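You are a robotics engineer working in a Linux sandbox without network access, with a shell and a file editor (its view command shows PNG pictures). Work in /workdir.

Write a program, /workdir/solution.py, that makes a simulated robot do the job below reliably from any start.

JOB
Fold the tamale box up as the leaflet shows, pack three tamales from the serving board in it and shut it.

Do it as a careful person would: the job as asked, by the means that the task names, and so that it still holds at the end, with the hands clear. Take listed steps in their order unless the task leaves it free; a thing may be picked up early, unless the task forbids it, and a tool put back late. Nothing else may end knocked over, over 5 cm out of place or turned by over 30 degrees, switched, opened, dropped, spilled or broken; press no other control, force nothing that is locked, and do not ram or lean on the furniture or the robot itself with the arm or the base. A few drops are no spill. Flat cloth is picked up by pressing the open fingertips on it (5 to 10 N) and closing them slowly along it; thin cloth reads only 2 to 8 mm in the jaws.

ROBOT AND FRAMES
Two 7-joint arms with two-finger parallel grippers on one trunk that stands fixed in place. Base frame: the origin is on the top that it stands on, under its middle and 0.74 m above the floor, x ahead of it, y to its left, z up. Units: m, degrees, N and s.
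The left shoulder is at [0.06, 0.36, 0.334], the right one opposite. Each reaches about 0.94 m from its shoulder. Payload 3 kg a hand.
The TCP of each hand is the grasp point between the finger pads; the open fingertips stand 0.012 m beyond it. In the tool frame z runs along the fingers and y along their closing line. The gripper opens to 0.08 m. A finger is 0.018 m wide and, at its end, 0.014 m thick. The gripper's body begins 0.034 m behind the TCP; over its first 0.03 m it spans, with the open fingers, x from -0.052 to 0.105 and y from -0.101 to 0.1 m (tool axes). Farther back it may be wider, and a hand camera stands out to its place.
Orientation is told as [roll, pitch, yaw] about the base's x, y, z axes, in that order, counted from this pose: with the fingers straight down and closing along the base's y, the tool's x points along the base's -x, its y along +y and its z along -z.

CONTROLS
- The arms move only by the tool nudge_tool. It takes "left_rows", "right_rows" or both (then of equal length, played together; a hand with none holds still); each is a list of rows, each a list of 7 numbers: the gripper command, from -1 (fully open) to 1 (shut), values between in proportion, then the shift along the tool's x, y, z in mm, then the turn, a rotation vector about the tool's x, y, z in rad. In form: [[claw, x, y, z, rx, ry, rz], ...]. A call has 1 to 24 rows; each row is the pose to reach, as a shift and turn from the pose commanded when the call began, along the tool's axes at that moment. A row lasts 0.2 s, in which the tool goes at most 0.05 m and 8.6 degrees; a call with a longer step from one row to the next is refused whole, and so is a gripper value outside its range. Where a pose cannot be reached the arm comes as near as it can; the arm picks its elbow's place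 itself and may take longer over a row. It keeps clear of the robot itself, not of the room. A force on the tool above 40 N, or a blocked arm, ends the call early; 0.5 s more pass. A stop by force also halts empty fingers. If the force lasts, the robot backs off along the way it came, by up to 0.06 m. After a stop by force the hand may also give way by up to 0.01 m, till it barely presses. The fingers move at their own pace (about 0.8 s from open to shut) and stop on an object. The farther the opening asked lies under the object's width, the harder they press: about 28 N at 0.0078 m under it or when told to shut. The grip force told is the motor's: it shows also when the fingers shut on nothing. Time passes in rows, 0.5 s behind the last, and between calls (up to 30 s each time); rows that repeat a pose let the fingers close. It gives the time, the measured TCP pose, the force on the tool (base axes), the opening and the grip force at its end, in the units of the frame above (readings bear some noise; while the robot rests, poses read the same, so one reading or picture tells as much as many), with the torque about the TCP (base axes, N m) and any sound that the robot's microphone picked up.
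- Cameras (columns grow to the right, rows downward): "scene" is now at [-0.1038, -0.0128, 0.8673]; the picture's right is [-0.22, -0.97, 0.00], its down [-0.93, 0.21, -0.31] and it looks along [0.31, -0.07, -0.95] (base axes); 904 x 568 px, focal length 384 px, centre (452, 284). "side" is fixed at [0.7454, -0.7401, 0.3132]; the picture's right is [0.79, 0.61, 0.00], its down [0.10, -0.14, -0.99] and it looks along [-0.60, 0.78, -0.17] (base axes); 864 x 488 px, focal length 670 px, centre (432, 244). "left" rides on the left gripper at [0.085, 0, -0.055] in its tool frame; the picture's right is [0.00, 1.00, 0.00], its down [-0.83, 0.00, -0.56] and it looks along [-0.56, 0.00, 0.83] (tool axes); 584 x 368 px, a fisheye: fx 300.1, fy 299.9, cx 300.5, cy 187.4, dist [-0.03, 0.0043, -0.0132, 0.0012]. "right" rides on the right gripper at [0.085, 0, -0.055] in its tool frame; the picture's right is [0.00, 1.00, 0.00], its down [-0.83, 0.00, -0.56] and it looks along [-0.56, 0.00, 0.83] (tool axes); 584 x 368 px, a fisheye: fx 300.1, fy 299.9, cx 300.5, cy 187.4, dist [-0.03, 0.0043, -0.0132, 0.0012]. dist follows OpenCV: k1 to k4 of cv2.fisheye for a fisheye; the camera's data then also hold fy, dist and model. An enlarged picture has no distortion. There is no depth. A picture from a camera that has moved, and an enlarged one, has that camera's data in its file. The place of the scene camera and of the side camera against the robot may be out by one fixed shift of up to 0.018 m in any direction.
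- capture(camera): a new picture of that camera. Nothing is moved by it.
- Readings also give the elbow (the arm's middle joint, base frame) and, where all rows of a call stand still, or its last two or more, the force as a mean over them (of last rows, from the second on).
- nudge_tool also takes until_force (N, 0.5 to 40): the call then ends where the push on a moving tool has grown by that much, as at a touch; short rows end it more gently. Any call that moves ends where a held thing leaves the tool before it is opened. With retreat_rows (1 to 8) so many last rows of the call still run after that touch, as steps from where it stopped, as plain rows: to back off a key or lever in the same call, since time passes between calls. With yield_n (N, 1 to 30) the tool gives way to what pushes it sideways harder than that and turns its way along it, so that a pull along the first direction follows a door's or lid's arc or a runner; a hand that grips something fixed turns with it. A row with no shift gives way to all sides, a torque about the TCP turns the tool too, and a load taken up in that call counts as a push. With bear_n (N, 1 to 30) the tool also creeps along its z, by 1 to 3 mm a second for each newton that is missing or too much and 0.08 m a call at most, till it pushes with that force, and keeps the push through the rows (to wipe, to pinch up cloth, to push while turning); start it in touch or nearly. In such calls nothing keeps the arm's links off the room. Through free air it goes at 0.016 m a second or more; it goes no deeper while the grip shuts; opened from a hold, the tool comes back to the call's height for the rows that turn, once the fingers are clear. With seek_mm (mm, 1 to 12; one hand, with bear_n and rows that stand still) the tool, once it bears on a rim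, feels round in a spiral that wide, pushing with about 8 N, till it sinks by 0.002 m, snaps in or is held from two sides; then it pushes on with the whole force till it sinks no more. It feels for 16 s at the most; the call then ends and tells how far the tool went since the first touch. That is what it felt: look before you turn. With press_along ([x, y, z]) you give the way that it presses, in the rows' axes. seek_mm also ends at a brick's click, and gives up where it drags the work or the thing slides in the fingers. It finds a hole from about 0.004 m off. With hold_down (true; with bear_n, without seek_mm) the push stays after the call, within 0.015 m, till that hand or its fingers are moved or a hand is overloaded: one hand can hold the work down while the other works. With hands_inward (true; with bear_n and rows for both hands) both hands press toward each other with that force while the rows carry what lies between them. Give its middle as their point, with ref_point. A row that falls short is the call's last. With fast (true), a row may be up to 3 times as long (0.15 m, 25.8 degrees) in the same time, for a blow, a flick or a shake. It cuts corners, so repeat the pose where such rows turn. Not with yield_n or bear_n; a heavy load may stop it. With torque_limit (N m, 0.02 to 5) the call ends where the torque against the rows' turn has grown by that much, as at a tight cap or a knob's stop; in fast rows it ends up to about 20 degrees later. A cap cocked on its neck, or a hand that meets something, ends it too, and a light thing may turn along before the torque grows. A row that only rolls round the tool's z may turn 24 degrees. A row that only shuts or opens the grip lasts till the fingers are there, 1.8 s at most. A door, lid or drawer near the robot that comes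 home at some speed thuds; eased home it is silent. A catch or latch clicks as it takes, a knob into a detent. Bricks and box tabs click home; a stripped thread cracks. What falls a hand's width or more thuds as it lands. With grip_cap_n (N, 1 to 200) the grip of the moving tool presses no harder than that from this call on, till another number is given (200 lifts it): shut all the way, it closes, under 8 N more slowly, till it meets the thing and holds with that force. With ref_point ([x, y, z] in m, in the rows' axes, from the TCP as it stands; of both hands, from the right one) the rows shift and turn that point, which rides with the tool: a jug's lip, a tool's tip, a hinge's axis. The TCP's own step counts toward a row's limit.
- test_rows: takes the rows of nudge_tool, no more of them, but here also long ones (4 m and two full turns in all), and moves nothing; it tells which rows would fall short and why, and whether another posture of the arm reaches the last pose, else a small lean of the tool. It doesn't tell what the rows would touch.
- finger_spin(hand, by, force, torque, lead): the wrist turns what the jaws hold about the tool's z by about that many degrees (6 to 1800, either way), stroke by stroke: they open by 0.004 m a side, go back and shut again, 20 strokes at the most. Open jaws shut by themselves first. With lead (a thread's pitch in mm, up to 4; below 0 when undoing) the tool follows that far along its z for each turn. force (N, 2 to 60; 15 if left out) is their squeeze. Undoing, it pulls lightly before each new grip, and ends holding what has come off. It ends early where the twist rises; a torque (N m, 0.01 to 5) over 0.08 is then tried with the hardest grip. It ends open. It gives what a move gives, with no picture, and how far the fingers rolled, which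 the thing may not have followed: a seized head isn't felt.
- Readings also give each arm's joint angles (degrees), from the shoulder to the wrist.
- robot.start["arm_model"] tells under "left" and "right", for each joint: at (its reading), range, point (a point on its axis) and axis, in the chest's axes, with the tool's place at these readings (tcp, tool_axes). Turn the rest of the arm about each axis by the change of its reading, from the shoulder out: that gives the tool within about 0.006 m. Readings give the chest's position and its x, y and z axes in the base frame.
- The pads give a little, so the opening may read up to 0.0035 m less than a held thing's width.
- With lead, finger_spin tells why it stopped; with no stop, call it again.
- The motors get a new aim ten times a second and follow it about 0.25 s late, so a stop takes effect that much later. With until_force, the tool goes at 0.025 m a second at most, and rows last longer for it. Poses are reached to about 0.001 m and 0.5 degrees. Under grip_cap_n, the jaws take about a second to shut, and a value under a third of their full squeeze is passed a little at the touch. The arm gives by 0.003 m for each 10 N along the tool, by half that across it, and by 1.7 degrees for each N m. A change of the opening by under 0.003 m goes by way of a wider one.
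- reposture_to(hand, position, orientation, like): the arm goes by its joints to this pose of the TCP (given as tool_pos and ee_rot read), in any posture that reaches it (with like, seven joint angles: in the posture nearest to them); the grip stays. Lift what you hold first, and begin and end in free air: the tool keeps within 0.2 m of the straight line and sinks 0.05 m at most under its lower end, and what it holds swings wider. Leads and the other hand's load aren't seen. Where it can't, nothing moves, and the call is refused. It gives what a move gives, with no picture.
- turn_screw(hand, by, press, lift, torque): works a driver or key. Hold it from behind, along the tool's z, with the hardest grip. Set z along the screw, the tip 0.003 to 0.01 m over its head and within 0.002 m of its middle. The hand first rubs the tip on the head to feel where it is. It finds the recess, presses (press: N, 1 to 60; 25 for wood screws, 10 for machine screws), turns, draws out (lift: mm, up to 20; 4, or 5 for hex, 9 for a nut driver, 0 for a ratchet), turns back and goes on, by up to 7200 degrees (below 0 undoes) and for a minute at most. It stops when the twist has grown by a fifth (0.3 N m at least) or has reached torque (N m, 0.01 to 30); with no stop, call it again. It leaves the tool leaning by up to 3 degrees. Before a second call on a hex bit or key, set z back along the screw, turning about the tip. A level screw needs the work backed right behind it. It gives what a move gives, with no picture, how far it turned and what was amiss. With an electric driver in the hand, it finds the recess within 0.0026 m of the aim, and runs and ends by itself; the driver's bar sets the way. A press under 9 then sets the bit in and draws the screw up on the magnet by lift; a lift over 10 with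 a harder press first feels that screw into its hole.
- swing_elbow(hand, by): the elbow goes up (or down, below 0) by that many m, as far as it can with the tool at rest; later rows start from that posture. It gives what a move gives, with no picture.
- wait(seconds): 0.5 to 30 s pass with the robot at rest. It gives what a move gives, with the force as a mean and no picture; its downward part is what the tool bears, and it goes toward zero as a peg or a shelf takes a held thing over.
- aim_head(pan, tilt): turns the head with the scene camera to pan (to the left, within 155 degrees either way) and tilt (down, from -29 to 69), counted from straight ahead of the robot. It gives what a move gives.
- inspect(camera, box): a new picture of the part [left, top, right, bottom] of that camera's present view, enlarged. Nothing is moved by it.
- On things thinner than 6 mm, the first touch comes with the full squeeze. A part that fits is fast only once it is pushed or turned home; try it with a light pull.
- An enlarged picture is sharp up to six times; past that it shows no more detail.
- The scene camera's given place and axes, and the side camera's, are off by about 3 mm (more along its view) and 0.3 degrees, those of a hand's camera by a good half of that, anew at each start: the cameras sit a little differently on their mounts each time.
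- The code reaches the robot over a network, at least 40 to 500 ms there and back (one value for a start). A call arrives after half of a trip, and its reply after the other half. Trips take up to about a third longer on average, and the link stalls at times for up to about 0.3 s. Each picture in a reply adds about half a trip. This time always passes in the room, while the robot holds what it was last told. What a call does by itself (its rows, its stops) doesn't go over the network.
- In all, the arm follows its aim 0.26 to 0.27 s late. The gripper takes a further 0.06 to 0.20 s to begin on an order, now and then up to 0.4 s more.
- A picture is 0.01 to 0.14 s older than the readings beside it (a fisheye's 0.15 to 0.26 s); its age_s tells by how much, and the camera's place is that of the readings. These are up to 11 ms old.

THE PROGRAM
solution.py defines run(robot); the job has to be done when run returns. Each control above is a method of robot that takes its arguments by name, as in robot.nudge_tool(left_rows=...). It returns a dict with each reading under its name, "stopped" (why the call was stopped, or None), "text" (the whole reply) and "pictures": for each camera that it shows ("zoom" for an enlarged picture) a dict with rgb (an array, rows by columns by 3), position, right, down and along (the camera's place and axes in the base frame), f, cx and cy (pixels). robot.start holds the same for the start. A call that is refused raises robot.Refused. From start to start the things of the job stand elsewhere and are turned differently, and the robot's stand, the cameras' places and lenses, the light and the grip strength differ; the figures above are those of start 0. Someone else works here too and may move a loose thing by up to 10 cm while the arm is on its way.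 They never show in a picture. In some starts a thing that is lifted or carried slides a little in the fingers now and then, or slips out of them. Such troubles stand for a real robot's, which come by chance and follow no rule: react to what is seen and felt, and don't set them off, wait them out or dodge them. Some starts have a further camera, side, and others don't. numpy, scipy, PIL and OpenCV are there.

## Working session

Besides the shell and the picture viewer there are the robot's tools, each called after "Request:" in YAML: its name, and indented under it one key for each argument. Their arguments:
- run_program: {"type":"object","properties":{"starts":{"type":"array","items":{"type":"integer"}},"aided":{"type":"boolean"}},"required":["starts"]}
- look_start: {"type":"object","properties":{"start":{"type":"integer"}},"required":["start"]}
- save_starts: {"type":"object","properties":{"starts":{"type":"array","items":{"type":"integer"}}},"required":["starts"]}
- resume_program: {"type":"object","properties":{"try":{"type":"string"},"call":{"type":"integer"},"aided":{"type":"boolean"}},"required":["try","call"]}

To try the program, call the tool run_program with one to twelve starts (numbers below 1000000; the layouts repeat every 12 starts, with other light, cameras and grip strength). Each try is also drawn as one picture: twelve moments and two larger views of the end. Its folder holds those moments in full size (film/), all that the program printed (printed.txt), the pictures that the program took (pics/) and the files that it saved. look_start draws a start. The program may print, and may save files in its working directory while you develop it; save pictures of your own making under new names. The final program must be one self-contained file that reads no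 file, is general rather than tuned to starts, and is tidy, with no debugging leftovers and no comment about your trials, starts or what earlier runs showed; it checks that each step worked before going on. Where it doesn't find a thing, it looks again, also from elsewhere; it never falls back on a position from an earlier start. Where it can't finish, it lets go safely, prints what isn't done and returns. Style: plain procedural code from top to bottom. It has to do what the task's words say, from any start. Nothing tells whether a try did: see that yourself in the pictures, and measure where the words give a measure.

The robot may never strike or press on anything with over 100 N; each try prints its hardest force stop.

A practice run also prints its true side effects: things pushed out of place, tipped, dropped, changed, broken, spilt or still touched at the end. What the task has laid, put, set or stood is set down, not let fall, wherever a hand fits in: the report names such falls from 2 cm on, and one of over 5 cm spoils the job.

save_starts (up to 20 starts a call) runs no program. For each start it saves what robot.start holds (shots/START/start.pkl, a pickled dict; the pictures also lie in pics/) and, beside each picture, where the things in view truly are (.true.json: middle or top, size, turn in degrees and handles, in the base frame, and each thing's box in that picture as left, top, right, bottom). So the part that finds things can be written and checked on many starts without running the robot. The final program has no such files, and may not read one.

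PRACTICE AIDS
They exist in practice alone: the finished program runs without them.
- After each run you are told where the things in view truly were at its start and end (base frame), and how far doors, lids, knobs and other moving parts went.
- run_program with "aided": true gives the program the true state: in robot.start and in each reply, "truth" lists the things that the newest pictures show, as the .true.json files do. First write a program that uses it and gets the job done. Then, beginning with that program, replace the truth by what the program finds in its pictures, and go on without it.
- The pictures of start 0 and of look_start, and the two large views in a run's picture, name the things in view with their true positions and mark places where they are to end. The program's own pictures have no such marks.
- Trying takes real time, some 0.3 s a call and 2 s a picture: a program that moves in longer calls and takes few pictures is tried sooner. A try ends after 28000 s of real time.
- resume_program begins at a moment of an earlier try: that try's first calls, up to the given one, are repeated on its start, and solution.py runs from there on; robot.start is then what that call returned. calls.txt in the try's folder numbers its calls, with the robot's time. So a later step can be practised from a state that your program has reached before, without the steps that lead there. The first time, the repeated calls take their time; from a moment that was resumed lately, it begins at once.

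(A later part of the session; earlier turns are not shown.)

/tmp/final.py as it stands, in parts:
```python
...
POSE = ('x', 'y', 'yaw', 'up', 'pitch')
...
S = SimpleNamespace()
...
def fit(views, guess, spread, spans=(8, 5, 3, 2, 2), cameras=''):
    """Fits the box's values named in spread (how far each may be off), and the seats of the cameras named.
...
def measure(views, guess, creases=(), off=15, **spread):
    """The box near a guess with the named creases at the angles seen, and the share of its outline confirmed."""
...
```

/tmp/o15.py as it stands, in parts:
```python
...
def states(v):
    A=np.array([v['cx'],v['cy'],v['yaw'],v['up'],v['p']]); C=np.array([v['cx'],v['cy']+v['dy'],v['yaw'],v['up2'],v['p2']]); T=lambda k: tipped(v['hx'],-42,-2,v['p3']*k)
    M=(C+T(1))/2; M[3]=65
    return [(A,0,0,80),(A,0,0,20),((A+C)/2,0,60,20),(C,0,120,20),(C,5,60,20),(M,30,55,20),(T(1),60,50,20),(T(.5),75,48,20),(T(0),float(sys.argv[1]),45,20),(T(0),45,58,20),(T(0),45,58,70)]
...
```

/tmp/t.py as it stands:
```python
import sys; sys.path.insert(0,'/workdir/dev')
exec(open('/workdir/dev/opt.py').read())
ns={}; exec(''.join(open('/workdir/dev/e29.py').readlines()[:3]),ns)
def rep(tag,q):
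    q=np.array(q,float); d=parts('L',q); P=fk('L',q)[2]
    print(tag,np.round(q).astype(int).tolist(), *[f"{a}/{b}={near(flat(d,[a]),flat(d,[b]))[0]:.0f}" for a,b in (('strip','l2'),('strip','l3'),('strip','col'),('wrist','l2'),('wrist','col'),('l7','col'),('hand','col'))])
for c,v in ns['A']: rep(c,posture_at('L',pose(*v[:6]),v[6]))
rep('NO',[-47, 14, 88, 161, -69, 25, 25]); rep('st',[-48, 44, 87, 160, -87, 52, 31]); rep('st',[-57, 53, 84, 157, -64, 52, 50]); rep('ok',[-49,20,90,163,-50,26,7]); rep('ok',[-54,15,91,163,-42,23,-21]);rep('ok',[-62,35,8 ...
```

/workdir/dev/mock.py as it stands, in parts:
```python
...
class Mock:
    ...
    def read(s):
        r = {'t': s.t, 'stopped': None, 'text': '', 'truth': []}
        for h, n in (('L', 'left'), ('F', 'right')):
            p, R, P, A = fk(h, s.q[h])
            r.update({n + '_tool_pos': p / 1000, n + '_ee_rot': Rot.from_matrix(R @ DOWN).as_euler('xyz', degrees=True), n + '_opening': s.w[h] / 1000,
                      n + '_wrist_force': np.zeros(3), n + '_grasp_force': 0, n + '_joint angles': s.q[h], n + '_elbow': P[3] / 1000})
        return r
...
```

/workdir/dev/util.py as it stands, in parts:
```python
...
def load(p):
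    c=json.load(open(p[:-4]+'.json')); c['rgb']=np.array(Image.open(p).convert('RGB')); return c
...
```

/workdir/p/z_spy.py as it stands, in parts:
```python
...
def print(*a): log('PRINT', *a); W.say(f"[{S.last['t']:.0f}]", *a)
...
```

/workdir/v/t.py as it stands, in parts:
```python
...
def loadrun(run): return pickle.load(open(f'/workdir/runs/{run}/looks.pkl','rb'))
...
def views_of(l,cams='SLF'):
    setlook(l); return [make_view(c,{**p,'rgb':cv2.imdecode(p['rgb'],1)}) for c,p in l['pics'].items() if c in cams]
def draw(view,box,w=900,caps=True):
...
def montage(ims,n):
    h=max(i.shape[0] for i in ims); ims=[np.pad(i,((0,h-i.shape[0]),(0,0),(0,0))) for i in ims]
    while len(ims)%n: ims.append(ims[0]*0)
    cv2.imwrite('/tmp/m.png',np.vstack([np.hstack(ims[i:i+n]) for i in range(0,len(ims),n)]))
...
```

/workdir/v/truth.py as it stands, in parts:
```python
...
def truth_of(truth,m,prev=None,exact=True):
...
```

```bash
cd /workdir && cat p/b_vision.py; cat v/t.py
```

```text
# ---------------------------------------------------------------- the box as hinged panels, 3 mm thick

def symmetric(points):
    return points + [(-x, y) for x, y in points[::-1]]


def flipped(points, sign_x, sign_y=1):
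    return [(sign_x * x, sign_y * y) for x, y in points]


SIDE = [(86.5, -70.7), (139.2, -70.7), (139.2, 70.7), (86.5, 70.7)]
EAR = [(89.2, 70.7), (137.4, 70.7), (137.4, 110.3), (127.3, 130.3), (89.2, 130.3)]
WING = [(82, 133.4), (90, 135.9), (99.5, 141.1), (109.6, 152.6), (117.7, 165.1), (126.5, 182.4), (126.5, 241.1),
        (82, 258.4)]
# name: (the panel it hangs on, the point of its crease nearest to the origin, its outline in the flat blank)
PANELS = {
    'floor': (None, None, symmetric([(86.5, -74), (86.5, 74)])),
    'far': ('floor', (86.5, 0), SIDE),
    'near': ('floor', (-86.5, 0), flipped(SIDE, -1)),
    'far_front_ear': ('far', (0, -70.7), flipped(EAR, 1, -1)),
    'near_front_ear': ('near', (0, -70.7), flipped(EAR, -1, -1)),
    'far_back_ear': ('far', (0, 70.7), EAR),
    'near_back_ear': ('near', (0, 70.7), flipped(EAR, -1)),
    'front': ('floor', (0, -74), symmetric([(86.5, -127.1), (86.5, -74)])),
    'rim': ('front', (0, -127.1), symmetric([(83, -133.9), (83, -127.1)])),
    'inner': ('rim', (0, -133.9), symmetric([(81.1, -184.4), (82.9, -133.9)])),
    'back': ('floor', (0, 74), symmetric([(86.5, 74), (86.5, 127)])),
    'lid': ('back', (0, 127), symmetric([(82.4, 127), (82.4, 265.2)])),
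    'far_wing': ('lid', (82, 0), WING),
    'near_wing': ('lid', (-82, 0), flipped(WING, -1)),
    'flap': ('lid', (0, 265.2), symmetric([(76.5, 265.2), (65.5, 309.4)])),
}


def build_model():
    """The panels' bounding planes, and marks along the borders of their faces with the normals and panel of each."""
    planes = np.tile([0, 0, 1.0, -3], (len(PANELS), 10, 1))
    planes[:, 1] = 0, 0, -1, 0
    marks = []
    for k, (_, _, outline) in enumerate(PANELS.values()):
        corners = np.c_[outline, np.zeros(len(outline))]
        for j, (a, b) in enumerate(zip(corners, np.roll(corners, 1, 0))):
            normal = unit(np.cross(b - a, Z))
            normal *= np.sign(normal @ (a - corners.mean(0)))
            planes[k, j + 2] = *normal, -normal @ a
            count = max(1, int(np.linalg.norm(b - a) / 5))
            for x, y, _ in a + np.outer(shares(count) - 0.5 / count, b - a):
                on_tab = y < -184 and 27 < abs(x) < 68
                marks += [(x, y, z, *normal, 0, 0, z / 1.5 - 1, k) for z in (0, 3) if not on_tab]
    marks = np.array(marks)
    beyond = np.c_[marks[:, :2] + 0.8 * marks[:, 3:5], np.full(len(marks), 1.5), np.ones(len(marks))]
    is_cut = ((planes @ beyond.T).max(1) > 0).all(0)
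    return planes, marks[:, :3], marks[:, 3:6], marks[:, 6:9], marks[:, 9].astype(int), is_cut


PLANES, MARKS, EDGE_NORMALS, FACE_NORMALS, OWNER, IS_CUT = build_model()


def frames(box):
    """The rotations and shifts that take the panels from the flat blank to their places."""
    found = {'floor': box_frame(box)}
    for name, (parent, crease, _) in list(PANELS.items())[1:]:
        R, t = found[parent]
        pivot = np.array([*crease, 1.5])
        turn = rot(unit(np.cross(pivot, Z)), box[name])
        found[name] = R @ turn, t + R @ (pivot - turn @ pivot)
    return [np.array(values) for values in zip(*found.values())]


def turned(R, vectors):
    return np.einsum('nij,nj->ni', R[OWNER], vectors)


def placed(panels):
    return turned(panels[0], MARKS) + panels[1][OWNER]


def hanging_on(name):
    """The numbers of a panel and of all that hang on it."""
    children = [child for child, (parent, _, _) in PANELS.items() if parent == name]
    return [list(PANELS).index(name)] + [k for child in children for k in hanging_on(child)]


def first_hit(panels, eye, points):
    """Where the rays from an eye through points first meet the card: 1 is at the point, inf is never."""
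    R, t = panels
    normals = np.einsum('kij,kpj->kpi', R, PLANES[..., :3])
    height = dot(normals, (eye - t)[:, None]) + PLANES[..., 3]
    rate = normals @ (points - eye).T
    crossing = -height[..., None] / np.where(np.abs(rate) < 1e-9, 1e-9, rate)
    enter, leave = np.where(rate < 0, crossing, 0).max(1), np.where(rate >= 0, crossing, np.inf).min(1)
    return np.where(enter < leave, enter, np.inf).min(0)


# ---------------------------------------------------------------- pictures

MAST = [((22, 0, 0), (22, 0, 25), 52), ((5, 0, 140), (62, 0, 140), 31), ((15, 0, 20), (15, 0, 140), 25),
        ((10, 0, 140), (-110, 0, 600), 22)]


def robot_capsules(camera):
    """Capsules (end, end, radius) round the parts of the robot that can hide something from a camera."""
    parts = list(MAST)
    for hand in 'LF':
        joints = chain(hand, np.array(reading(hand, 'joint angles')))[2]
        p, R = measured(hand)
        half = opening(hand) / 2
        parts += [(joints[1] * [1, 1, 0] - 30 * X, joints[1], 95), (joints[1], joints[3], 90)]
        parts += [(p + R @ [0, s * (half + 7), 5], p + R @ [0, s * (half + 20), -35], 17) for s in (-1, 1)]
        if hand != camera:
            parts += [(joints[3], joints[5], 95), (joints[5], p - 150 * R[:, 2], 62),
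                      (p + R @ [0, -75, -70], p + R @ [0, 75, -70], 44),
                      (p + R @ [-35, 0, -65], p + R @ [85, 0, -65], 28)]
    return parts


def hidden(view, points):
    distance = np.linalg.norm(points - view.eye, axis=-1)
    ray = (points - view.eye) / distance[..., None]
    covered = np.zeros(distance.shape, bool)
    for a, b, radius in view.capsules:
        a, b = a - view.eye, np.subtract(b, a)
        along = ray @ b
        near = a + np.clip(((ray @ a) * along - a @ b) / np.maximum(b @ b - along ** 2, 1e-6), 0, 1)[..., None] * b
        covered |= np.linalg.norm(near - np.clip(dot(near, ray), 0, distance)[..., None] * ray, axis=-1) < radius
    return covered


def correct(view):
    """Sets a view's eye and axes from the picture's data and what is known of its camera's seat."""
    error, data = S.seats[view.camera], view.data
    view.eye = 1000 * S.M @ data['position'] + view.mount @ error[:3]
    view.axes = rot(view.mount @ error[3:], 1) @ S.M @ np.array([data['right'], data['down'], data['along']]).T


def make_view(camera, data):
    """A picture with three layers: light, redness, and tint (1 on card, 0 on grey things and on the board)."""
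    r, g, b = np.log(cv2.GaussianBlur(data['rgb'].astype(np.float32), (0, 0), 0.7) + 4).transpose(2, 0, 1)
    warm, red, lit = r - b, cv2.GaussianBlur(r + b - 2 * g, (0, 0), 1), g >= min(np.log(35), np.median(g))
    grey = lit & (np.abs(warm - np.percentile(warm[lit], 25)) < 0.04)
    warm, red = warm - np.median(warm[grey]), red - np.median(red[grey])
    view = SimpleNamespace(camera=camera, data=data, capsules=robot_capsules(camera), light=g, red=red,
                           mount=np.eye(3) if camera == 'S' else measured(camera)[1],
                           tint=np.clip((warm - 8 * np.maximum(red - 0.01, 0)) / 0.39, 0, 1.3))
    correct(view)
    return view


def pixels(view, points):
    d, data = (points - view.eye) @ view.axes, view.data
    if data.get('model') == 'fisheye':
        off = np.hypot(d[..., 0], d[..., 1]) + 1e-9
        angle = np.arctan2(off, d[..., 2])
        scale = np.where(angle < 1.05, angle * np.polyval([*data['dist'][::-1], 1], angle ** 2), 1e3) / off
    else:
        scale = 1 / np.maximum(d[..., 2], 1e-3)
    return d[..., :2] * scale[..., None] * [data['f'], data.get('fy', data['f'])] + [data['cx'], data['cy']]


def sample(view, layer, points):
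    """A layer's values at a table of points; nan outside the picture."""
    if not points.size:
        return np.zeros(points.shape[:2])
    uv = np.clip(pixels(view, points), -9, 9999).astype(np.float32)
    return cv2.remap(layer, uv[..., 0], uv[..., 1], cv2.INTER_LINEAR, borderValue=np.nan)


def look(camera):
    """A new view from a hand's camera, or the whole view of the scene camera ('S')."""
    name = S.arm.get(camera, 'scene')
    return make_view(camera, S.robot.capture(camera=name)['pictures'][name])


def close_look(point=None):
    """An enlarged view from the scene camera, of the box unless a point is given."""
    if point is None:
        marks = placed(frames(S.box))
        point = (marks.min(0) + marks.max(0)) / 2
    size = np.array(S.scene.data['rgb'].shape[1::-1])
    half = np.minimum(S.scene.data['f'] * np.array([0.36, 0.252]), size / 2)
    middle = np.clip(pixels(S.scene, np.array(point, float)), half, size - half)
    reply = S.robot.inspect(camera='scene', box=[int(v) for v in (*(middle - half), *(middle + half))])
    return make_view('S', reply['pictures']['zoom'])


# ---------------------------------------------------------------- fitting the model to pictures

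def silhouette(view, panels, margin, among=True):
    """The marks on the box's outline in a view: their numbers, their places and the way out from each."""
    points = placed(panels)
    ray = unit(points - view.eye)
    edge, face = turned(panels[0], EDGE_NORMALS), turned(panels[0], FACE_NORMALS)
    out = unit(np.cross(np.cross(edge, face), ray))
    out *= np.sign(dot(out, edge + face))[:, None]
    keep = np.flatnonzero(among & (dot(edge, ray) * dot(face, ray) < 0))
    for gap in (0.6, margin):
        keep = keep[np.isinf(first_hit(panels, view.eye, points[keep] + gap * out[keep]))]
    keep = keep[~hidden(view, points[keep])]
    return keep, points[keep], out[keep]


def edge_offsets(view, points, out, span):
    """For each point: how far out the card's tint ends, how clearly (nan outside the picture) and how noisily."""
    pixel = np.linalg.norm(points - view.eye, axis=1) / view.data['f']
    step = np.maximum(0.5 * pixel, span / 16)
    ticks = np.outer(step, np.arange(-22, 23))
    line = points[:, None] + ticks[..., None] * out[:, None]
    side = np.cross(out, unit(points - view.eye))[:, None]
    tint = np.mean([sample(view, view.tint, line + s * side) for s in (-1.5, 0, 1.5)], axis=0)
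    seen, tint = np.isfinite(tint).all(1), np.nan_to_num(tint)
    weights = enumerate((0.3, 0.3, 0.2, 0.12, 0.08), 1)
    drop = sum(weight * (tint[:, 5 - k:40 - k] - tint[:, 5 + k:40 + k]) for k, weight in weights)
    best = np.argmax((drop * np.exp(-0.5 * (ticks[:, 5:-5] / span) ** 2))[:, 1:-1], axis=1) + 1
    a, b, c = (drop[np.arange(len(best)), best + k] for k in (-1, 0, 1))
    offset = step * (best - 17 + np.clip(0.5 * (a - c) / np.minimum(a - 2 * b + c, -1e-6), -1, 1))
    return offset, np.where(seen, np.clip((b - 0.18) / 0.2, 0, 1), np.nan), np.hypot(0.4, 0.4 * pixel)


def fit(views, guess, spread, spans=(8, 5, 3, 2, 2), cameras=''):
    """Fits the box's values named in spread (how far each may be off), and the seats of the cameras named.

    Returns the box, and the share of its outline in sight that the pictures confirm.
    """
    box = dict(guess)
    seats = [v for camera in cameras for v in [10 if camera == 'S' else 1.5] * 3 + [0.3 if camera == 'S' else 0.2] * 3]
    loose = np.array([*spread.values(), *seats], float)
    for span in spans:
        panels = frames(box)
        rates = np.stack([placed(frames({**box, k: box[k] + 0.1})) - placed(panels) for k in spread], axis=2) / 0.1
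        rows = []
        for view in views:
            keep, points, out = silhouette(view, panels, span + 1)
            by_seat = -np.c_[out @ view.mount, np.radians(np.cross(points - view.eye, out)) @ view.mount]
            rows.append(np.column_stack([*edge_offsets(view, points, out, span), np.einsum('ni,nik->nk', out, rates[keep]),
                                         *(by_seat * (camera == view.camera) for camera in cameras)]))
        rows = np.vstack(rows)
        rows = rows[np.isfinite(rows[:, 1])]
        (offset, clear, noise), slopes = rows[:, :3].T, rows[:, 3:]
        moved = np.array([*(box[k] - guess[k] for k in spread), *(v for camera in cameras for v in S.seats[camera])])
        change = np.zeros(len(loose))
        for _ in range(6):
            weight = 0.2 * clear / noise ** 2 / (1 + ((offset - slopes @ change) / (noise + span / 2.5)) ** 2) ** 2
            change = np.linalg.solve(slopes.T * weight @ slopes + np.diag(loose ** -2),
                                     slopes.T @ (weight * offset) - moved / loose ** 2)
        for k, value in zip(spread, change):
            box[k] += value
        for camera, value in zip(cameras, change[len(spread):].reshape(-1, 6)):
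            S.seats[camera] = S.seats[camera] + value
        for view in views:
            correct(view)
    agree = (np.abs(offset - slopes @ change) < 1 + noise) & (clear > 0.5)
    return box, agree.sum() / max(len(agree), 50)


def level_grid(x, y, z, reach, cell):
    ticks = np.arange(-reach, reach + 1, cell, dtype=float)
    return np.stack(np.broadcast_arrays(x + ticks[None], y + ticks[:, None], z), axis=2)


def search(view, box, reach, turn):
    """The box shifted and turned to where its outline best covers the card-coloured part of a view from above."""
    cell, half = 4, 360
    grid = level_grid(box['x'], box['y'], 0, half + reach, cell)
    card = np.nan_to_num(np.clip((sample(view, view.tint, grid) - 0.55) / 0.2, -0.4, 1)) * ~hidden(view, grid)
    found = []
    for yaw in box['yaw'] + np.arange(-turn, turn + 1, 3):
        points = placed(frames({**box, 'yaw': yaw}))
        shadow = view.eye + (points - view.eye) * view.eye[2] / (view.eye[2] - points[:, 2:])
        shadow = np.int32(16 * (shadow[:, :2] - [box['x'], box['y']] + half) / cell)
        shape = np.zeros((2 * half // cell + 1,) * 2, np.float32)
        for k in range(len(PANELS)):
            cv2.fillConvexPoly(shape, cv2.convexHull(shadow[OWNER == k]), 1, shift=4)
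        shape = cv2.erode(shape, np.ones((2, 2)))
        shape = 2.5 * shape - 1.5 * cv2.dilate(shape, np.ones((11, 11)))
        _, score, _, (u, v) = cv2.minMaxLoc(cv2.matchTemplate(np.float32(card), shape, cv2.TM_CCORR))
        found.append((score, box['x'] + cell * u - reach, box['y'] + cell * v - reach, yaw))
    return {**box, **dict(zip(POSE, max(found)[1:]))}


def evidence(views, box, name):
    """How well a panel and those that hang on it match the pictures, by their outline and their cut edges."""
    panels = frames(box)
    moving = np.isin(OWNER, hanging_on(name))
    cut = moving & IS_CUT & (MARKS[:, 2] > 0)
    middles = (placed(panels) - 1.5 * turned(panels[0], FACE_NORMALS))[cut]
    along = turned(panels[0], np.cross(EDGE_NORMALS, Z))[cut]
    total = 0
    for view in views:
        distance = np.linalg.norm(middles - view.eye, axis=1)
        across = np.cross(along, unit(middles - view.eye))
        shown = (first_hit(panels, view.eye, middles) > 1 - 7 / distance) & ~hidden(view, middles)
        light = sample(view, view.light, middles[:, None] + unit(across)[:, None] * np.linspace(-2.5, 2.5, 7)[:, None])
        total += np.nansum(shown * np.linalg.norm(across, axis=1) * (np.minimum(np.ptp(light, axis=1), 0.45) - 0.2))
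        _, points, out = silhouette(view, panels, 4, moving)
        tint = np.minimum(sample(view, view.tint, points[:, None] + out[:, None] * np.array([[-3], [-1.5], [1.5], [3]])), 1)
        total += 0.4 * np.nansum(tint @ [0.5, 0.5, -0.5, -0.5] - 0.3)
    return total


def scan(views, box, **angles):
    """The box with some creases set to those of the given angles that the pictures bear out best."""
    choices = [{**box, **dict(zip(angles, values))} for values in itertools.product(*angles.values())]
    return max(choices, key=lambda choice: evidence(views, choice, next(iter(angles))))


def find_leaflet(views):
    """Middle (x, y) and yaw of the foot of the leaflet's face, or None if it does not stand ahead of the robot."""
    t = np.linspace(0.04, 0.96, 12)
    border = np.r_[np.c_[np.linspace(-195, 195, 24), np.zeros(24)], np.c_[0 * t - 210, 297 * t], np.c_[0 * t + 210, 297 * t]]
    inward = np.repeat([[0, 1], [1, 0], [-1, 0]], [24, 12, 12], axis=0)
    face = np.array([Y, [0.451, 0, 0.893]])
    best = 360, 200, 0
    for counts, sizes, gap in (((24, 20, 15), (5, 8, 2), 6), ((5, 5, 5), (1.5, 3, 0.7), 3), ((4, 3, 4), (0.5, 1.5, 0.25), 1.8)):
        xs, ys, yaws = (value + size * np.arange(-n, n + 1) for value, n, size in zip(best, counts, sizes))
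        spots = np.stack(np.meshgrid(xs, ys, [0]), axis=-1).reshape(-1, 1, 3)
        found = []
        for yaw in yaws:
            inner, outer = (spots + (border + s * gap * inward) @ face @ rot(Z, yaw).T for s in (1, -1))
            steps = [sample(view, view.light, inner) - sample(view, view.light, outer) for view in views]
            scores = np.nan_to_num(np.clip(steps, -0.1, 0.2)).mean((0, 2))
            found.append((scores.max(), *spots[np.argmax(scores), 0, :2], yaw))
        score, *best = max(found)
    return best if score > 0.038 else None


def find_tamales(view, x, y, reach):
    """Up to three tamales round a place, as (x, y, yaw): yellow bars, less red than what lies round them."""
    cell, half = 2, 70
    grid = level_grid(x, y, 23, half + reach, cell)
    yellow = np.float32(np.nan_to_num(np.clip(-sample(view, view.red, grid), 0.09, 0.22), nan=0.09))
    local = level_grid(0, 0, 0, half, cell)
    yaws, scores = np.arange(-90, 90, 3), []
    for yaw in yaws:
        across, along, _ = np.abs(local @ rot(Z, yaw)).transpose(2, 0, 1)
        distance = np.hypot(across, np.maximum(along - 35, 0))
        bar, ring = distance < 18, (distance >= 18) & (distance < 27)
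        scores.append(cv2.matchTemplate(yellow, np.float32(bar / bar.sum() - ring / ring.sum()), cv2.TM_CCORR))
    best, spots = np.max(scores, axis=0), level_grid(x, y, 23, reach, cell)
    found = []
    while len(found) < 3 and best.max() > 0.04:
        v, u = np.unravel_index(np.argmax(best), best.shape)
        yaw = yaws[np.argmax([score[v, u] for score in scores])]
        found.append((*spots[v, u, :2], yaw))
        across, along, _ = np.abs((spots - spots[v, u]) @ rot(Z, yaw)).transpose(2, 0, 1)
        best[(across < 30) & (along < 85)] = 0
    return found


import pickle,sys,glob,time,collections
exec(''.join(open('/workdir/p/'+f).read() for f in ('a_motion.py','b_vision.py','c_track.py')))
exec(open('/workdir/v/truth.py').read())
S.robot=SimpleNamespace(start=pickle.load(open('/workdir/shots/0/start.pkl','rb')))
def loadrun(run): return pickle.load(open(f'/workdir/runs/{run}/looks.pkl','rb'))
def setlook(l):
    global measured,reading
    S.mirror=l['m']; S.M=np.diag([1.,l['m'],1])
    measured=lambda h:l['tool'][h]
    reading=lambda h,k:l['q'][h] if k=='joint angles' else l['w'][h]/1000
def views_of(l,cams='SLF'):
    setlook(l); return [make_view(c,{**p,'rgb':cv2.imdecode(p['rgb'],1)}) for c,p in l['pics'].items() if c in cams]
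def draw(view,box,w=900,caps=True):
    im=np.ascontiguousarray(view.data['rgb'][...,::-1]); k=w/im.shape[1]
    if caps:
        h,ww=im.shape[:2]; d=view.data; u,v=np.meshgrid((np.arange(0,ww,4)-d['cx'])/d['f'],(np.arange(0,h,4)-d['cy'])/d['f']); r=np.hypot(u,v)+1e-9
        ray=unit((np.stack([u/r*np.sin(r),v/r*np.sin(r),np.cos(r)],2) if d.get('model') else np.stack([u,v,u*0+1],2))@view.axes.T)
        hid=cv2.resize(hidden(view,view.eye+ray*np.where(ray[...,2:]<-.05,view.eye[2]/-np.minimum(ray[...,2:],-.05),2000)).astype(np.uint8),(ww,h))>0
        im[hid]=im[hid]*0.8+np.array([50,0,0])
    im=cv2.resize(im,None,fx=k,fy=k,interpolation=cv2.INTER_AREA)
    if box:
        keep,points,out=silhouette(view,frames(box),3); offset,clear,_=edge_offsets(view,points,out,2)
        for p,o,c in zip((pixels(view,points)+.5)*k-.5,offset,clear):
            if np.isfinite(c): cv2.circle(im,tuple(np.int32(p*16)),20,(0,255,0) if abs(o)<1.5 and c>.5 else (0,0,255),-1,cv2.LINE_AA,4)
    return im
def montage(ims,n):
    h=max(i.shape[0] for i in ims); ims=[np.pad(i,((0,h-i.shape[0]),(0,0),(0,0))) for i in ims]
    while len(ims)%n: ims.append(ims[0]*0)
    cv2.imwrite('/tmp/m.png',np.vstack([np.hstack(ims[i:i+n]) for i in range(0,len(ims),n)]))
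def calib(L):
    S.seats={c:np.zeros(6) for c in 'SLF'}
    vs=[v for l in L[:4] for v in views_of(l)]; T=truth_of(L[0]['truth'],L[0]['m'],truth_of(L[2]['truth'],L[0]['m']))
    b=search(vs[0],{**dict.fromkeys((*POSE,*PANELS),0.),'x':200,'y':100},160,45)
    b=fit(vs[:1],b,dict(x=20,y=20,yaw=5))[0]
    bh=fit(vs[1:],b,dict(x=30,y=30,yaw=5),spans=(25,18,12,8,5,3))[0]
    S.seats['S'][:2]+=[bh['x']-b['x'],bh['y']-b['y']]; correct(vs[0])
    return vs,fit(vs,bh,dict(x=20,y=20,yaw=5),spans=(6,4,3,2,2,2),cameras='SLF')[0],T
```

```bash
cd /workdir && export OMP_NUM_THREADS=1 && cat > /tmp/o2.py <<'P'
exec(open('/workdir/v/t.py').read())
L=loadrun('087_start71'); S.seats=L[91]['seats']
vs=views_of(L[90])+views_of(L[91]); g=L[91]['box']
print({k:round(v,1) for k,v in g.items()})
b,sh=measure(vs,g); print(sh,[round(b[k]-g[k],1) for k in POSE])
for v in vs:
    bb,sh=measure([v],g); print(v.camera,sh,[round(bb[k]-g[k],1) for k in POSE], fit([v],g,dict(x=.1),spans=(3,))[1])
print(fit(vs,g,dict(x=.1),spans=(3,))[1], fit(vs,g,dict(x=3,y=3,yaw=1),spans=(3,2,2))[1])
montage([draw(v,x,700) for x in (g,b) for v in vs],2)
P
python3 /tmp/o2.py
```

```text
{'x': np.float64(242.4), 'y': np.float64(-43.0), 'yaw': np.float64(-1.1), 'up': np.float64(0.0), 'pitch': np.float64(0.0), 'floor': 0.0, 'far': np.float64(90.0), 'near': 90, 'far_front_ear': 90, 'near_front_ear': 90, 'far_back_ear': np.float64(91.2), 'near_back_ear': np.float64(91.0), 'front': np.float64(89.9), 'rim': 86, 'inner': 94, 'back': np.float64(33.2), 'lid': 0.0, 'far_wing': np.float64(96.2), 'near_wing': np.float64(96.0), 'flap': np.float64(52.6)}
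0.5590551181102362 [np.float64(-5.3), np.float64(-0.8), np.float64(-1.8), np.float64(0.0), np.float64(0.0)]
S 0.8582089552238806 [np.float64(-0.8), np.float64(0.1), np.float64(-0.4), np.float64(0.0), np.float64(0.0)] 0.8582089552238806
L 0.7 [np.float64(-5.3), np.float64(-2.3), np.float64(-0.9), np.float64(0.0), np.float64(0.0)] 0.09166666666666666
0.4921259842519685 0.5296442687747036
```

View /tmp/m.png

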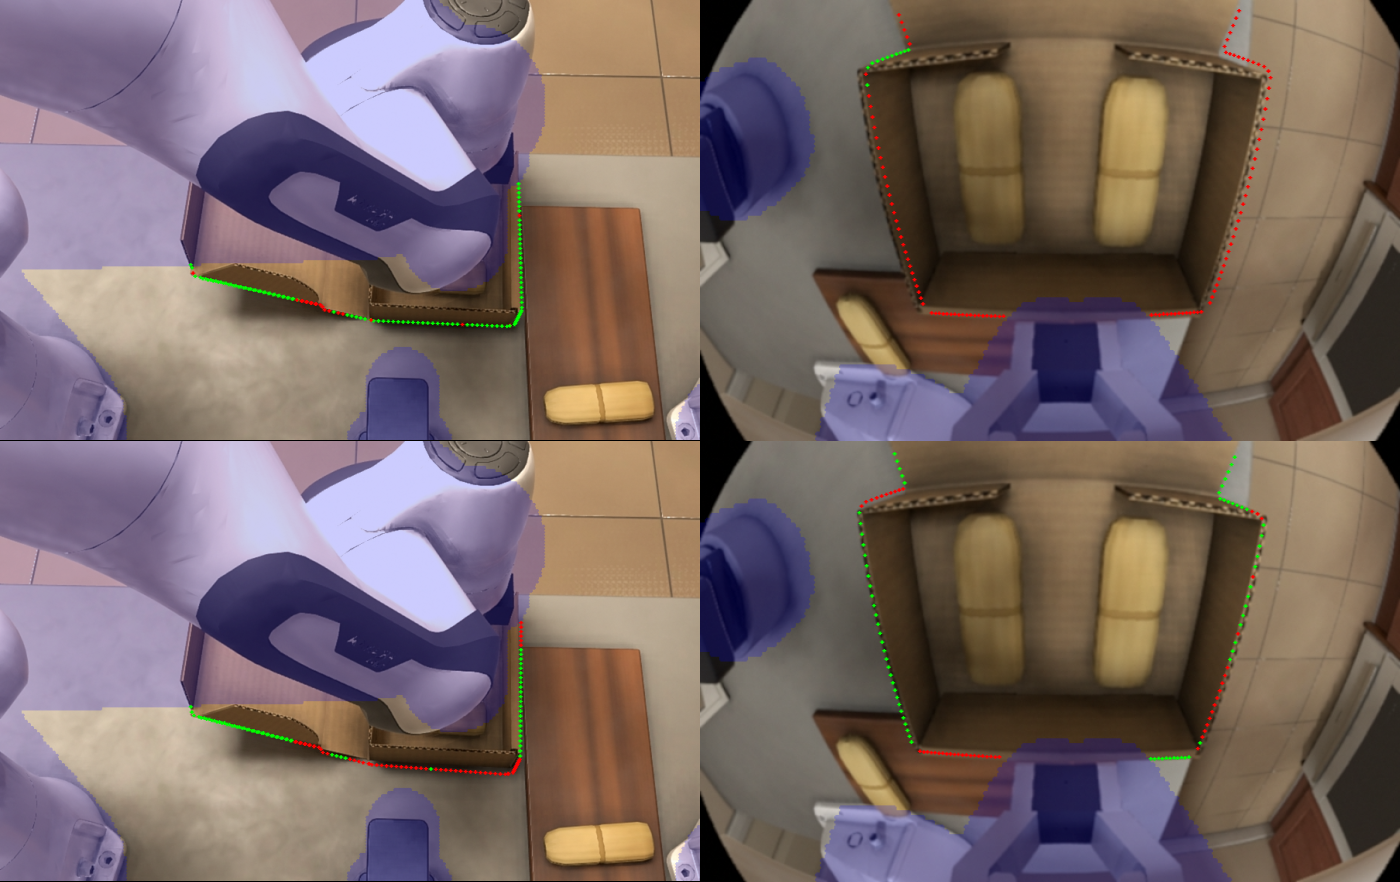

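```bash
cd /workdir && export OMP_NUM_THREADS=1 && head -30 runs/087_start71/log.txt | cut -c1-200; grep -h calibrate runs/08[5-7]*/log.txt; python3 - <<'P'
import pickle,glob,numpy as np
np.set_printoptions(precision=2,suppress=True,linewidth=200)
for d in sorted(glob.glob('runs/08[5-7]*')):
    s=pickle.load(open(d+'/states.pkl','rb'))[0][2]['seats']; print(d[5:],s['L'],s['F'])
P
```

```text
survey:766 t=1 L=585,182,333 f=-1,-0,-0 w=80.0 F=474,-208,333 f=-0,-0,-0 w=80.0 | TAM 154,-195,22 TAM 236,-195,22 TAM 72,-195,22 box=165,160,21
survey:767 t=4 L=470,381,340 f=-1,-0,-0 w=80.0 F=470,-380,340 f=-0,0,-0 w=80.0 |  box=165,160,21
   measure #1 S share=0.91 err [7.9 -10.2 0.3]  cpu=0.1
look_around:734 t=9 F=12,-325,320 f=1,1,1 w=80.0 |  box=165,160,21
look_around:734 t=12 F=101,-176,320 f=0,-0,1 w=80.0 |  box=165,160,21
look_around:736 t=16 F=1,-438,301 f=0,0,0 w=80.0 |  box=165,160,21
look_around:737 t=20 L=143,-152,339 f=1,1,0 w=80.0 |  box=165,160,21
look_around:739 t=24 L=359,109,340 f=-1,1,0 w=80.0 |  box=165,160,21
   measure #6 S share=0.91 err [7.9 -10.0 0.2]  cpu=0.1
   calibrate True err [0.3 2.0 0.1]  [-3.1 12.0 -4.4 0.0 0.2 -0.1]
   leaflet None
survey:787 t=30 L=52,-193,130 f=0,-0,1 w=80.0 |  box=165,160,21
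survey:788 t=33 go L  |  box=165,160,21
survey:789 t=35 go L  |  box=165,160,21
survey:790 t=38 F=-29,-87,101 f=-0,0,0 w=80.0 |  box=165,160,21
survey:791 t=42 go F  |  box=165,160,21
   measure #7 S share=0.95 err [0.4 2.0 0.1]  cpu=0.1
== raise the far wall t=41.7
slide_blank:813 t=44 F=-15,-54,75 f=1,1,0 w=80.0 |  box=165,160,21
   measure #9 SF share=0.91 err [0.5 1.6 0.0]  cpu=0.1
slide_blank:816 t=46 F=-15,-55,13 f=0,-0,-1 w=80.0 |  box=165,160,21
slide_blank:817 t=48 F=-15,-54,3 f=-1,-2,8 w=79.9 |  box=165,160,21
slide_blank:818 t=52 F=-33,-100,3 f=1,3,8 w=80.0 |  box=169,123,11
slide_blank:820 t=54 F=-11,-60,75 f=0,0,1 w=80.2 |  box=169,122,11
   measure #10 S share=0.97 err [0.6 2.1 0.1]  cpu=0.1
slide_blank:813 t=56 F=-5,-39,75 f=-0,-0,0 w=80.2 |  box=169,122,11
   measure #12 SF share=0.59 err [0.6 2.0 0.1]  cpu=0.2
   measure #12 SF share=0.59 err [0.6 2.0 0.1]  cpu=0.1
slide_blank:816 t=59 F=-5,-39,13 f=-0,-0,-0 w=80.2 |  box=169,122,11
slide_blank:817 t=61 F=-5,-38,3 f=-0,-3,9 w=80.1 |  box=169,122,11
   calibrate True err [-0.6 -0.1 0.3]  [13.5 1.5 3.8 -0.1 -0.0 0.2]
   calibrate True err [-0.3 0.5 0.1]  [-4.6 11.1 1.0 -0.0 -0.0 0.5]
   calibrate True err [-0.1 0.3 0.1]  [-4.4 10.8 0.9 -0.0 -0.0 0.5]
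   calibrate True err [0.4 -0.9 0.1]  [11.7 3.6 0.6 0.0 -0.2 -0.2]
   calibrate True err [0.5 -1.0 0.1]  [11.6 3.9 0.7 0.0 -0.2 -0.2]
   calibrate True err [-1.0 -0.6 0.0]  [-10.9 5.6 6.9 0.1 -0.1 0.0]
   calibrate True err [-0.1 0.8 -0.1]  [-9.2 1.2 -1.4 -0.1 -0.2 -0.1]
   calibrate True err [0.6 0.0 0.0]  [-8.4 0.1 -1.4 -0.1 -0.2 -0.0]
   calibrate True err [0.1 0.1 -0.2]  [-11.1 -0.9 -0.5 0.1 -0.0 -0.3]
   calibrate True err [-0.3 -0.2 -0.1]  [-11.7 -1.4 -0.6 0.1 -0.1 -0.2]
   calibrate True err [0.8 -1.2 -0.2]  [8.5 -10.0 0.3 0.2 -0.2 -0.4]
   calibrate True err [1.0 -1.2 -0.2]  [8.0 -9.2 0.7 0.1 -0.2 -0.3]
   calibrate True err [-0.5 -0.1 0.0]  [-12.1 10.0 -3.7 0.2 0.1 -0.2]
   calibrate True err [-0.6 -0.5 -0.0]  [-12.3 9.8 -3.7 0.2 0.1 -0.2]
   calibrate True err [-0.5 0.2 -0.2]  [-5.8 -0.4 -1.1 -0.3 -0.1 -0.1]
   calibrate True err [-0.8 1.9 0.1]  [-14.0 1.3 0.8 -0.1 0.2 -0.1]
   calibrate True err [-0.2 0.8 0.4]  [-13.2 -0.4 0.7 -0.2 0.2 0.2]
   calibrate True err [0.3 -0.7 -0.0]  [5.0 -4.4 4.4 0.3 -0.1 -0.3]
   calibrate True err [-0.6 -0.8 0.2]  [8.0 5.3 1.6 -0.2 0.1 0.2]
   calibrate True err [-0.9 -0.7 -0.1]  [-4.6 -10.9 -0.6 -0.1 0.0 -0.1]
   calibrate True err [-0.2 -0.1 -0.1]  [-10.6 6.0 -0.3 -0.0 0.1 0.2]
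   calibrate True err [-0.8 0.7 -0.1]  [-2.3 -7.3 -3.2 0.3 0.0 -0.3]
   calibrate True err [-0.5 0.5 -0.2]  [-2.5 -7.0 -3.2 0.3 -0.0 -0.4]
   calibrate True err [0.2 0.6 -0.1]  [6.8 -0.6 -1.5 -0.4 -0.1 0.3]
   calibrate True err [-0.0 0.4 -0.2]  [6.0 -0.2 -1.4 -0.4 -0.1 0.2]
   calibrate True err [-1.6 1.2 0.0]  [-6.1 9.8 5.8 0.1 0.0 0.1]
   calibrate True err [0.4 -0.4 -0.1]  [10.0 -2.7 -2.8 0.2 -0.1 -0.2]
   calibrate True err [0.3 -0.5 -0.1]  [9.7 -2.5 -2.8 0.1 -0.1 -0.2]
   calibrate True err [-1.1 -0.6 0.3]  [7.7 5.1 1.6 -0.2 0.1 0.3]
   calibrate True err [0.1 0.5 -0.1]  [6.5 -0.6 -1.5 -0.4 -0.1 0.2]
   calibrate True err [0.2 0.3 -0.1]  [6.3 -0.4 -1.4 -0.4 -0.1 0.2]
   calibrate True err [-1.3 1.3 0.0]  [-5.8 9.9 5.8 0.1 0.0 0.1]
   calibrate True err [-0.9 0.2 -0.2]  [-2.6 -4.1 0.7 0.1 -0.0 0.1]
   calibrate True err [-1.2 -0.0 -0.3]  [-3.3 -4.3 0.7 0.1 -0.0 0.0]
   calibrate True err [0.3 2.0 0.1]  [-3.1 12.0 -4.4 0.0 0.2 -0.1]
   calibrate True err [-0.1 1.2 -0.1]  [2.7 15.1 2.2 0.3 -0.1 -0.3]
   calibrate True err [0.4 -0.3 0.2]  [3.8 13.5 2.6 0.3 -0.2 0.0]
085_start36 [ 1.38  0.94 -1.82 -0.05 -0.15  0.08] [-1.8  -1.19  1.45  0.08 -0.08 -0.28]
085_start37 [-1.39 -0.37  1.02  0.   -0.22 -0.13] [-2.13 -0.1   1.34  0.03 -0.07 -0.36]
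085_start38 [-0.11 -2.    0.74  0.17 -0.06  0.14] [-1.95 -1.14  0.59 -0.   -0.13 -0.12]
085_start39 [ 0.15  0.04 -0.45  0.12 -0.13 -0.05] [-2.98  0.07 -0.95  0.21  0.05 -0.09]
085_start40 [ 2.07 -0.97 -0.05  0.1  -0.03  0.03] [-1.01 -1.49  0.01  0.25 -0.14 -0.21]
085_start41 [ 1.34 -1.56 -0.38  0.04 -0.08  0.17] [-1.24  0.57 -1.14  0.12 -0.1   0.01]
085_start42 [-1.85 -2.26  0.95  0.05 -0.15  0.34] [-1.96  0.43 -1.09 -0.   -0.34  0.27]
085_start43 [ 0.27 -1.09 -0.66 -0.   -0.14 -0.13] [-1.55 -0.58  2.71 -0.16 -0.15  0.08]
085_start44 [-1.12 -1.67  2.03 -0.07 -0.12  0.22] [ 0.82  0.02 -1.03  0.05 -0.05  0.12]
085_start45 [ 2.86 -2.19  1.5   0.12  0.11 -0.02] [ 0.15 -0.65 -0.85  0.08  0.19 -0.47]
085_start46 [-1.95  0.12  1.44  0.15 -0.11  0.04] [-2.6  -1.67  0.53  0.11 -0.17 -0.31]
085_start47 [-1.34  1.89  0.77 -0.   -0.23 -0.09] [-2.25  0.17  2.21  0.02 -0.2  -0.25]
086_start48 [-1.91  0.43  2.55 -0.15  0.03 -0.  ] [ 0.61 -0.47  1.02  0.02 -0.07  0.07]
086_start49 [ 1.17 -0.85  0.61  0.22  0.04 -0.16] [-2.92 -1.08  3.59  0.17  0.01 -0.13]
086_start50 [ 0.2  -1.7  -0.24  0.08 -0.    0.33] [-1.    0.38  0.23 -0.09 -0.16  0.29]
086_start53 [ 0.07 -0.35 -1.79  0.27 -0.16 -0.07] [-2.2  -0.79  1.04  0.07  0.1   0.06]
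086_start59 [ 2.46 -0.58 -1.36  0.13 -0.01 -0.05] [-1.23  0.15  2.58 -0.2  -0.04 -0.11]
086_start62 [-2.28 -1.6  -0.24  0.   -0.28  0.11] [ 1.25 -1.93 -0.85 -0.09 -0.37  0.04]
087_start47 [-1.36  0.49  1.    0.08 -0.13 -0.02] [-2.37 -0.25  2.1   0.04 -0.21 -0.38]
087_start53 [ 0.25 -0.36 -1.98  0.25 -0.15 -0.11] [-2.08 -0.77  1.15  0.11  0.14 -0.05]
087_start59 [ 2.27  0.01 -0.93  0.16  0.06 -0.15] [-0.86 -0.1   2.38 -0.25 -0.07 -0.08]
087_start65 [-1.09 -2.03  1.57 -0.03 -0.15  0.55] [-0.01 -0.23  0.25 -0.11 -0.16  0.18]
087_start71 [-1.46 -3.68  3.14  0.02 -0.09 -0.04] [-1.34  0.31  2.75 -0.33  0.03 -0.09]
087_start74 [-0.75 -2.15  1.67 -0.01 -0.07  0.02] [-2.54 -1.49  3.1  -0.08 -0.16 -0.08]
```

```bash
cd /workdir && export OMP_NUM_THREADS=1 && cat v/truth.py && cat > /tmp/o3.py <<'P'
exec(open('/workdir/v/t.py').read())
np.set_printoptions(precision=1,suppress=True,linewidth=200)
for run in sys.argv[1:]:
    L=loadrun(run); seats=L[20]['seats']; print(run,seats['L'],seats['F'])
    for cam in 'LF':
      out=[]
      for i,l in enumerate(L):
        if cam not in l['pics'] or l['hold']: continue
        T=truth_of(l['truth'],l['m'],truth_of(l['truth'],l['m'],exact=False))
        g={**l['box'],**{k:T[k] for k in POSE}}
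        r=[]
        for s in (seats,{c:np.zeros(6) for c in 'SLF'}):
            S.seats=dict(s); v=views_of(l)
            b,sh=fit(v,g,dict(x=8,y=8,yaw=2),spans=(8,5,3,2))
            r+=[np.array([b[k]-g[k] for k in POSE[:3]]),round(sh,2)]
        print(' ',cam,i,l['tag'][:14],np.round(l['tool'][cam][0][2]),*r)
P
python3 /tmp/o3.py 087_start71 | sed 's/np.float64//g'
```

```text
def r1(v): return '[' + ' '.join(f'{x:.1f}' for x in v) + ']'
PIV={k:np.array([*v,1.5]) for k,v in {'floor':(0,0),'far':(86.5,0),'near':(-86.5,0),'front':(0,-74),'back':(0,74),'rim':(0,-127.1),'inner':(0,-133.9),'lid':(0,127),'flap':(0,265.2),'far_wing':(82,196.2),'near_wing':(-82,196.2),'far_front_ear':(113.7,-70.7),'near_front_ear':(-113.7,-70.7),'far_back_ear':(113.7,70.7),'near_back_ear':(-113.7,70.7)}.items()}
def truth_of(truth,m,prev=None,exact=True):
    b=dict(prev or dict.fromkeys((*POSE,*PANELS,'tilt'),0.)); near,far=('left','right') if m>0 else ('right','left'); piv={}
    for t in truth:
        n=t['name']
        if n=='tamale box': b.update(x=1000*t['centre'][0],y=1000*m*t['centre'][1],yaw=((t['yaw'] if m>0 else 180-t['yaw'])+180)%360-180,up=max(0,1000*t['centre'][2]-2),tilt=t['tilt']); piv['floor']=1000*np.array(t['centre'])*[1,m,1]
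        elif 'now' in t and n.startswith('tamale box '):
            k=n[11:].replace(near,'near').replace(far,'far').replace(' side','').replace('wall top','rim').replace(' wall','').replace('lid ','').replace(' ','_'); b[k]=t['now']; piv[k]=1000*np.array(t['pivot'])*[1,m,1]
    if exact and 'floor' in piv and len(piv)>2:
        idx={k:i for i,k in enumerate(PANELS)}; flat=b['tilt']<1
        def res(v):
            R,t=frames({**b,**dict(zip(POSE,v))}); return np.r_[np.concatenate([(R[idx[k]]@PIV[k]+t[idx[k]]-p)*(1 if flat or k in('floor','far','near','front','back') else .5) for k,p in piv.items()]),v[4]*(30 if flat else 0.02),v[3]*(30 if flat and b['up']<1 else 0)]
        b.update(zip(POSE,least_squares(res,[b['x'],b['y'],b['yaw'],b['up'],0],xtol=1e-4,diff_step=1e-4).x))
    return b
087_start71 [-1.5 -3.7  3.1  0.  -0.1 -0. ] [-1.3  0.3  2.7 -0.3  0.  -0.1]
  L 3 survey 352.0 [-6.7  0.5 -0.2] 0.33 [-5.3  2.  -0.1] 0.32
  L 6 survey 351.0 [0.5 1.9 0.1] 0.97 [ 2.1 -1.1 -0. ] 0.95
  L 18 crease the far 93.0 [-2.9 -0.1 -0.1] 0.99 [ 1.8 -1.5 -0.4] 0.76
  L 21 raise the near 102.0 [-2.4 -2.6  0.2] 0.41 [0.3 3.5 0.4] 0.33
  L 24 fold the front 92.0 [-3.3  2.  -0.1] 0.34 [ 2.8  2.2 -1.2] 0.27
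  L 60 fold the near  91.0 [-7.3 10.9 -2.2] 0.99 [-3.9 13.5 -0.6] 0.76
  L 78 pack three tam 142.0 [-3.3  0.7  0.2] 0.76 [-1.3  2.1  0.2] 0.74
  L 83 pack three tam 141.0 [-4.7  0.7  0. ] 0.62 [-0.9  2.   0. ] 0.64
  L 91 pack three tam 143.0 [-4.3  0.3 -0.1] 0.71 [-2.2  0.1 -1.3] 0.57
  L 95 pack three tam 141.0 [-4.3  0.5 -0.1] 0.71 [-2.1  0.2 -1.3] 0.62
  L 99 pack three tam 142.0 [-4.3  0.8 -0.1] 0.69 [-2.1  0.5 -1.3] 0.61
  L 103 pack three tam 142.0 [-4.2  0.5 -0.1] 0.7 [-2.   0.2 -1.3] 0.6
  F 4 survey 332.0 [0.3 2.4 0.1] 0.96 [ 3.4  3.2 -0. ] 0.96
  F 5 survey 332.0 [0.5 2.2 0.1] 0.96 [ 1.3  5.1 -0.1] 0.81
  F 9 raise the far  87.0 [ 0.9 -0.2  0.1] 0.91 [ 5.  -3.4 -1.2] 0.6
  F 12 raise the far  87.0 [ 2.1 -2.6 -1.9] 0.12 [ 6.7 -6.6 -1.9] 0.1
  F 15 raise the far  73.0 [ 3.9 -2.8 -3. ] 0.94 [  4.4 -10.1  -2.7] 0.37
  F 36 fold the back  93.0 [ 2.2 -8.1  3.1] 0.99 [ 3.3 -8.6  2.9] 0.93
  F 42 fold the back  93.0 [ 2.4 -7.1  1.8] 0.99 [ 3.3 -7.8  1.9] 0.74
  F 48 fold the back  93.0 [ 3.1 -6.7  1.2] 0.98 [ 3.8 -7.3  1.5] 0.82
  F 63 fold the far w 91.0 [2.1 3.8 0.2] 0.74 [2.5 4.9 0.2] 0.6
  F 66 fold the flap 92.0 [-0.4  1.5  0.2] 0.91 [0.3 0.3 0. ] 0.94
```

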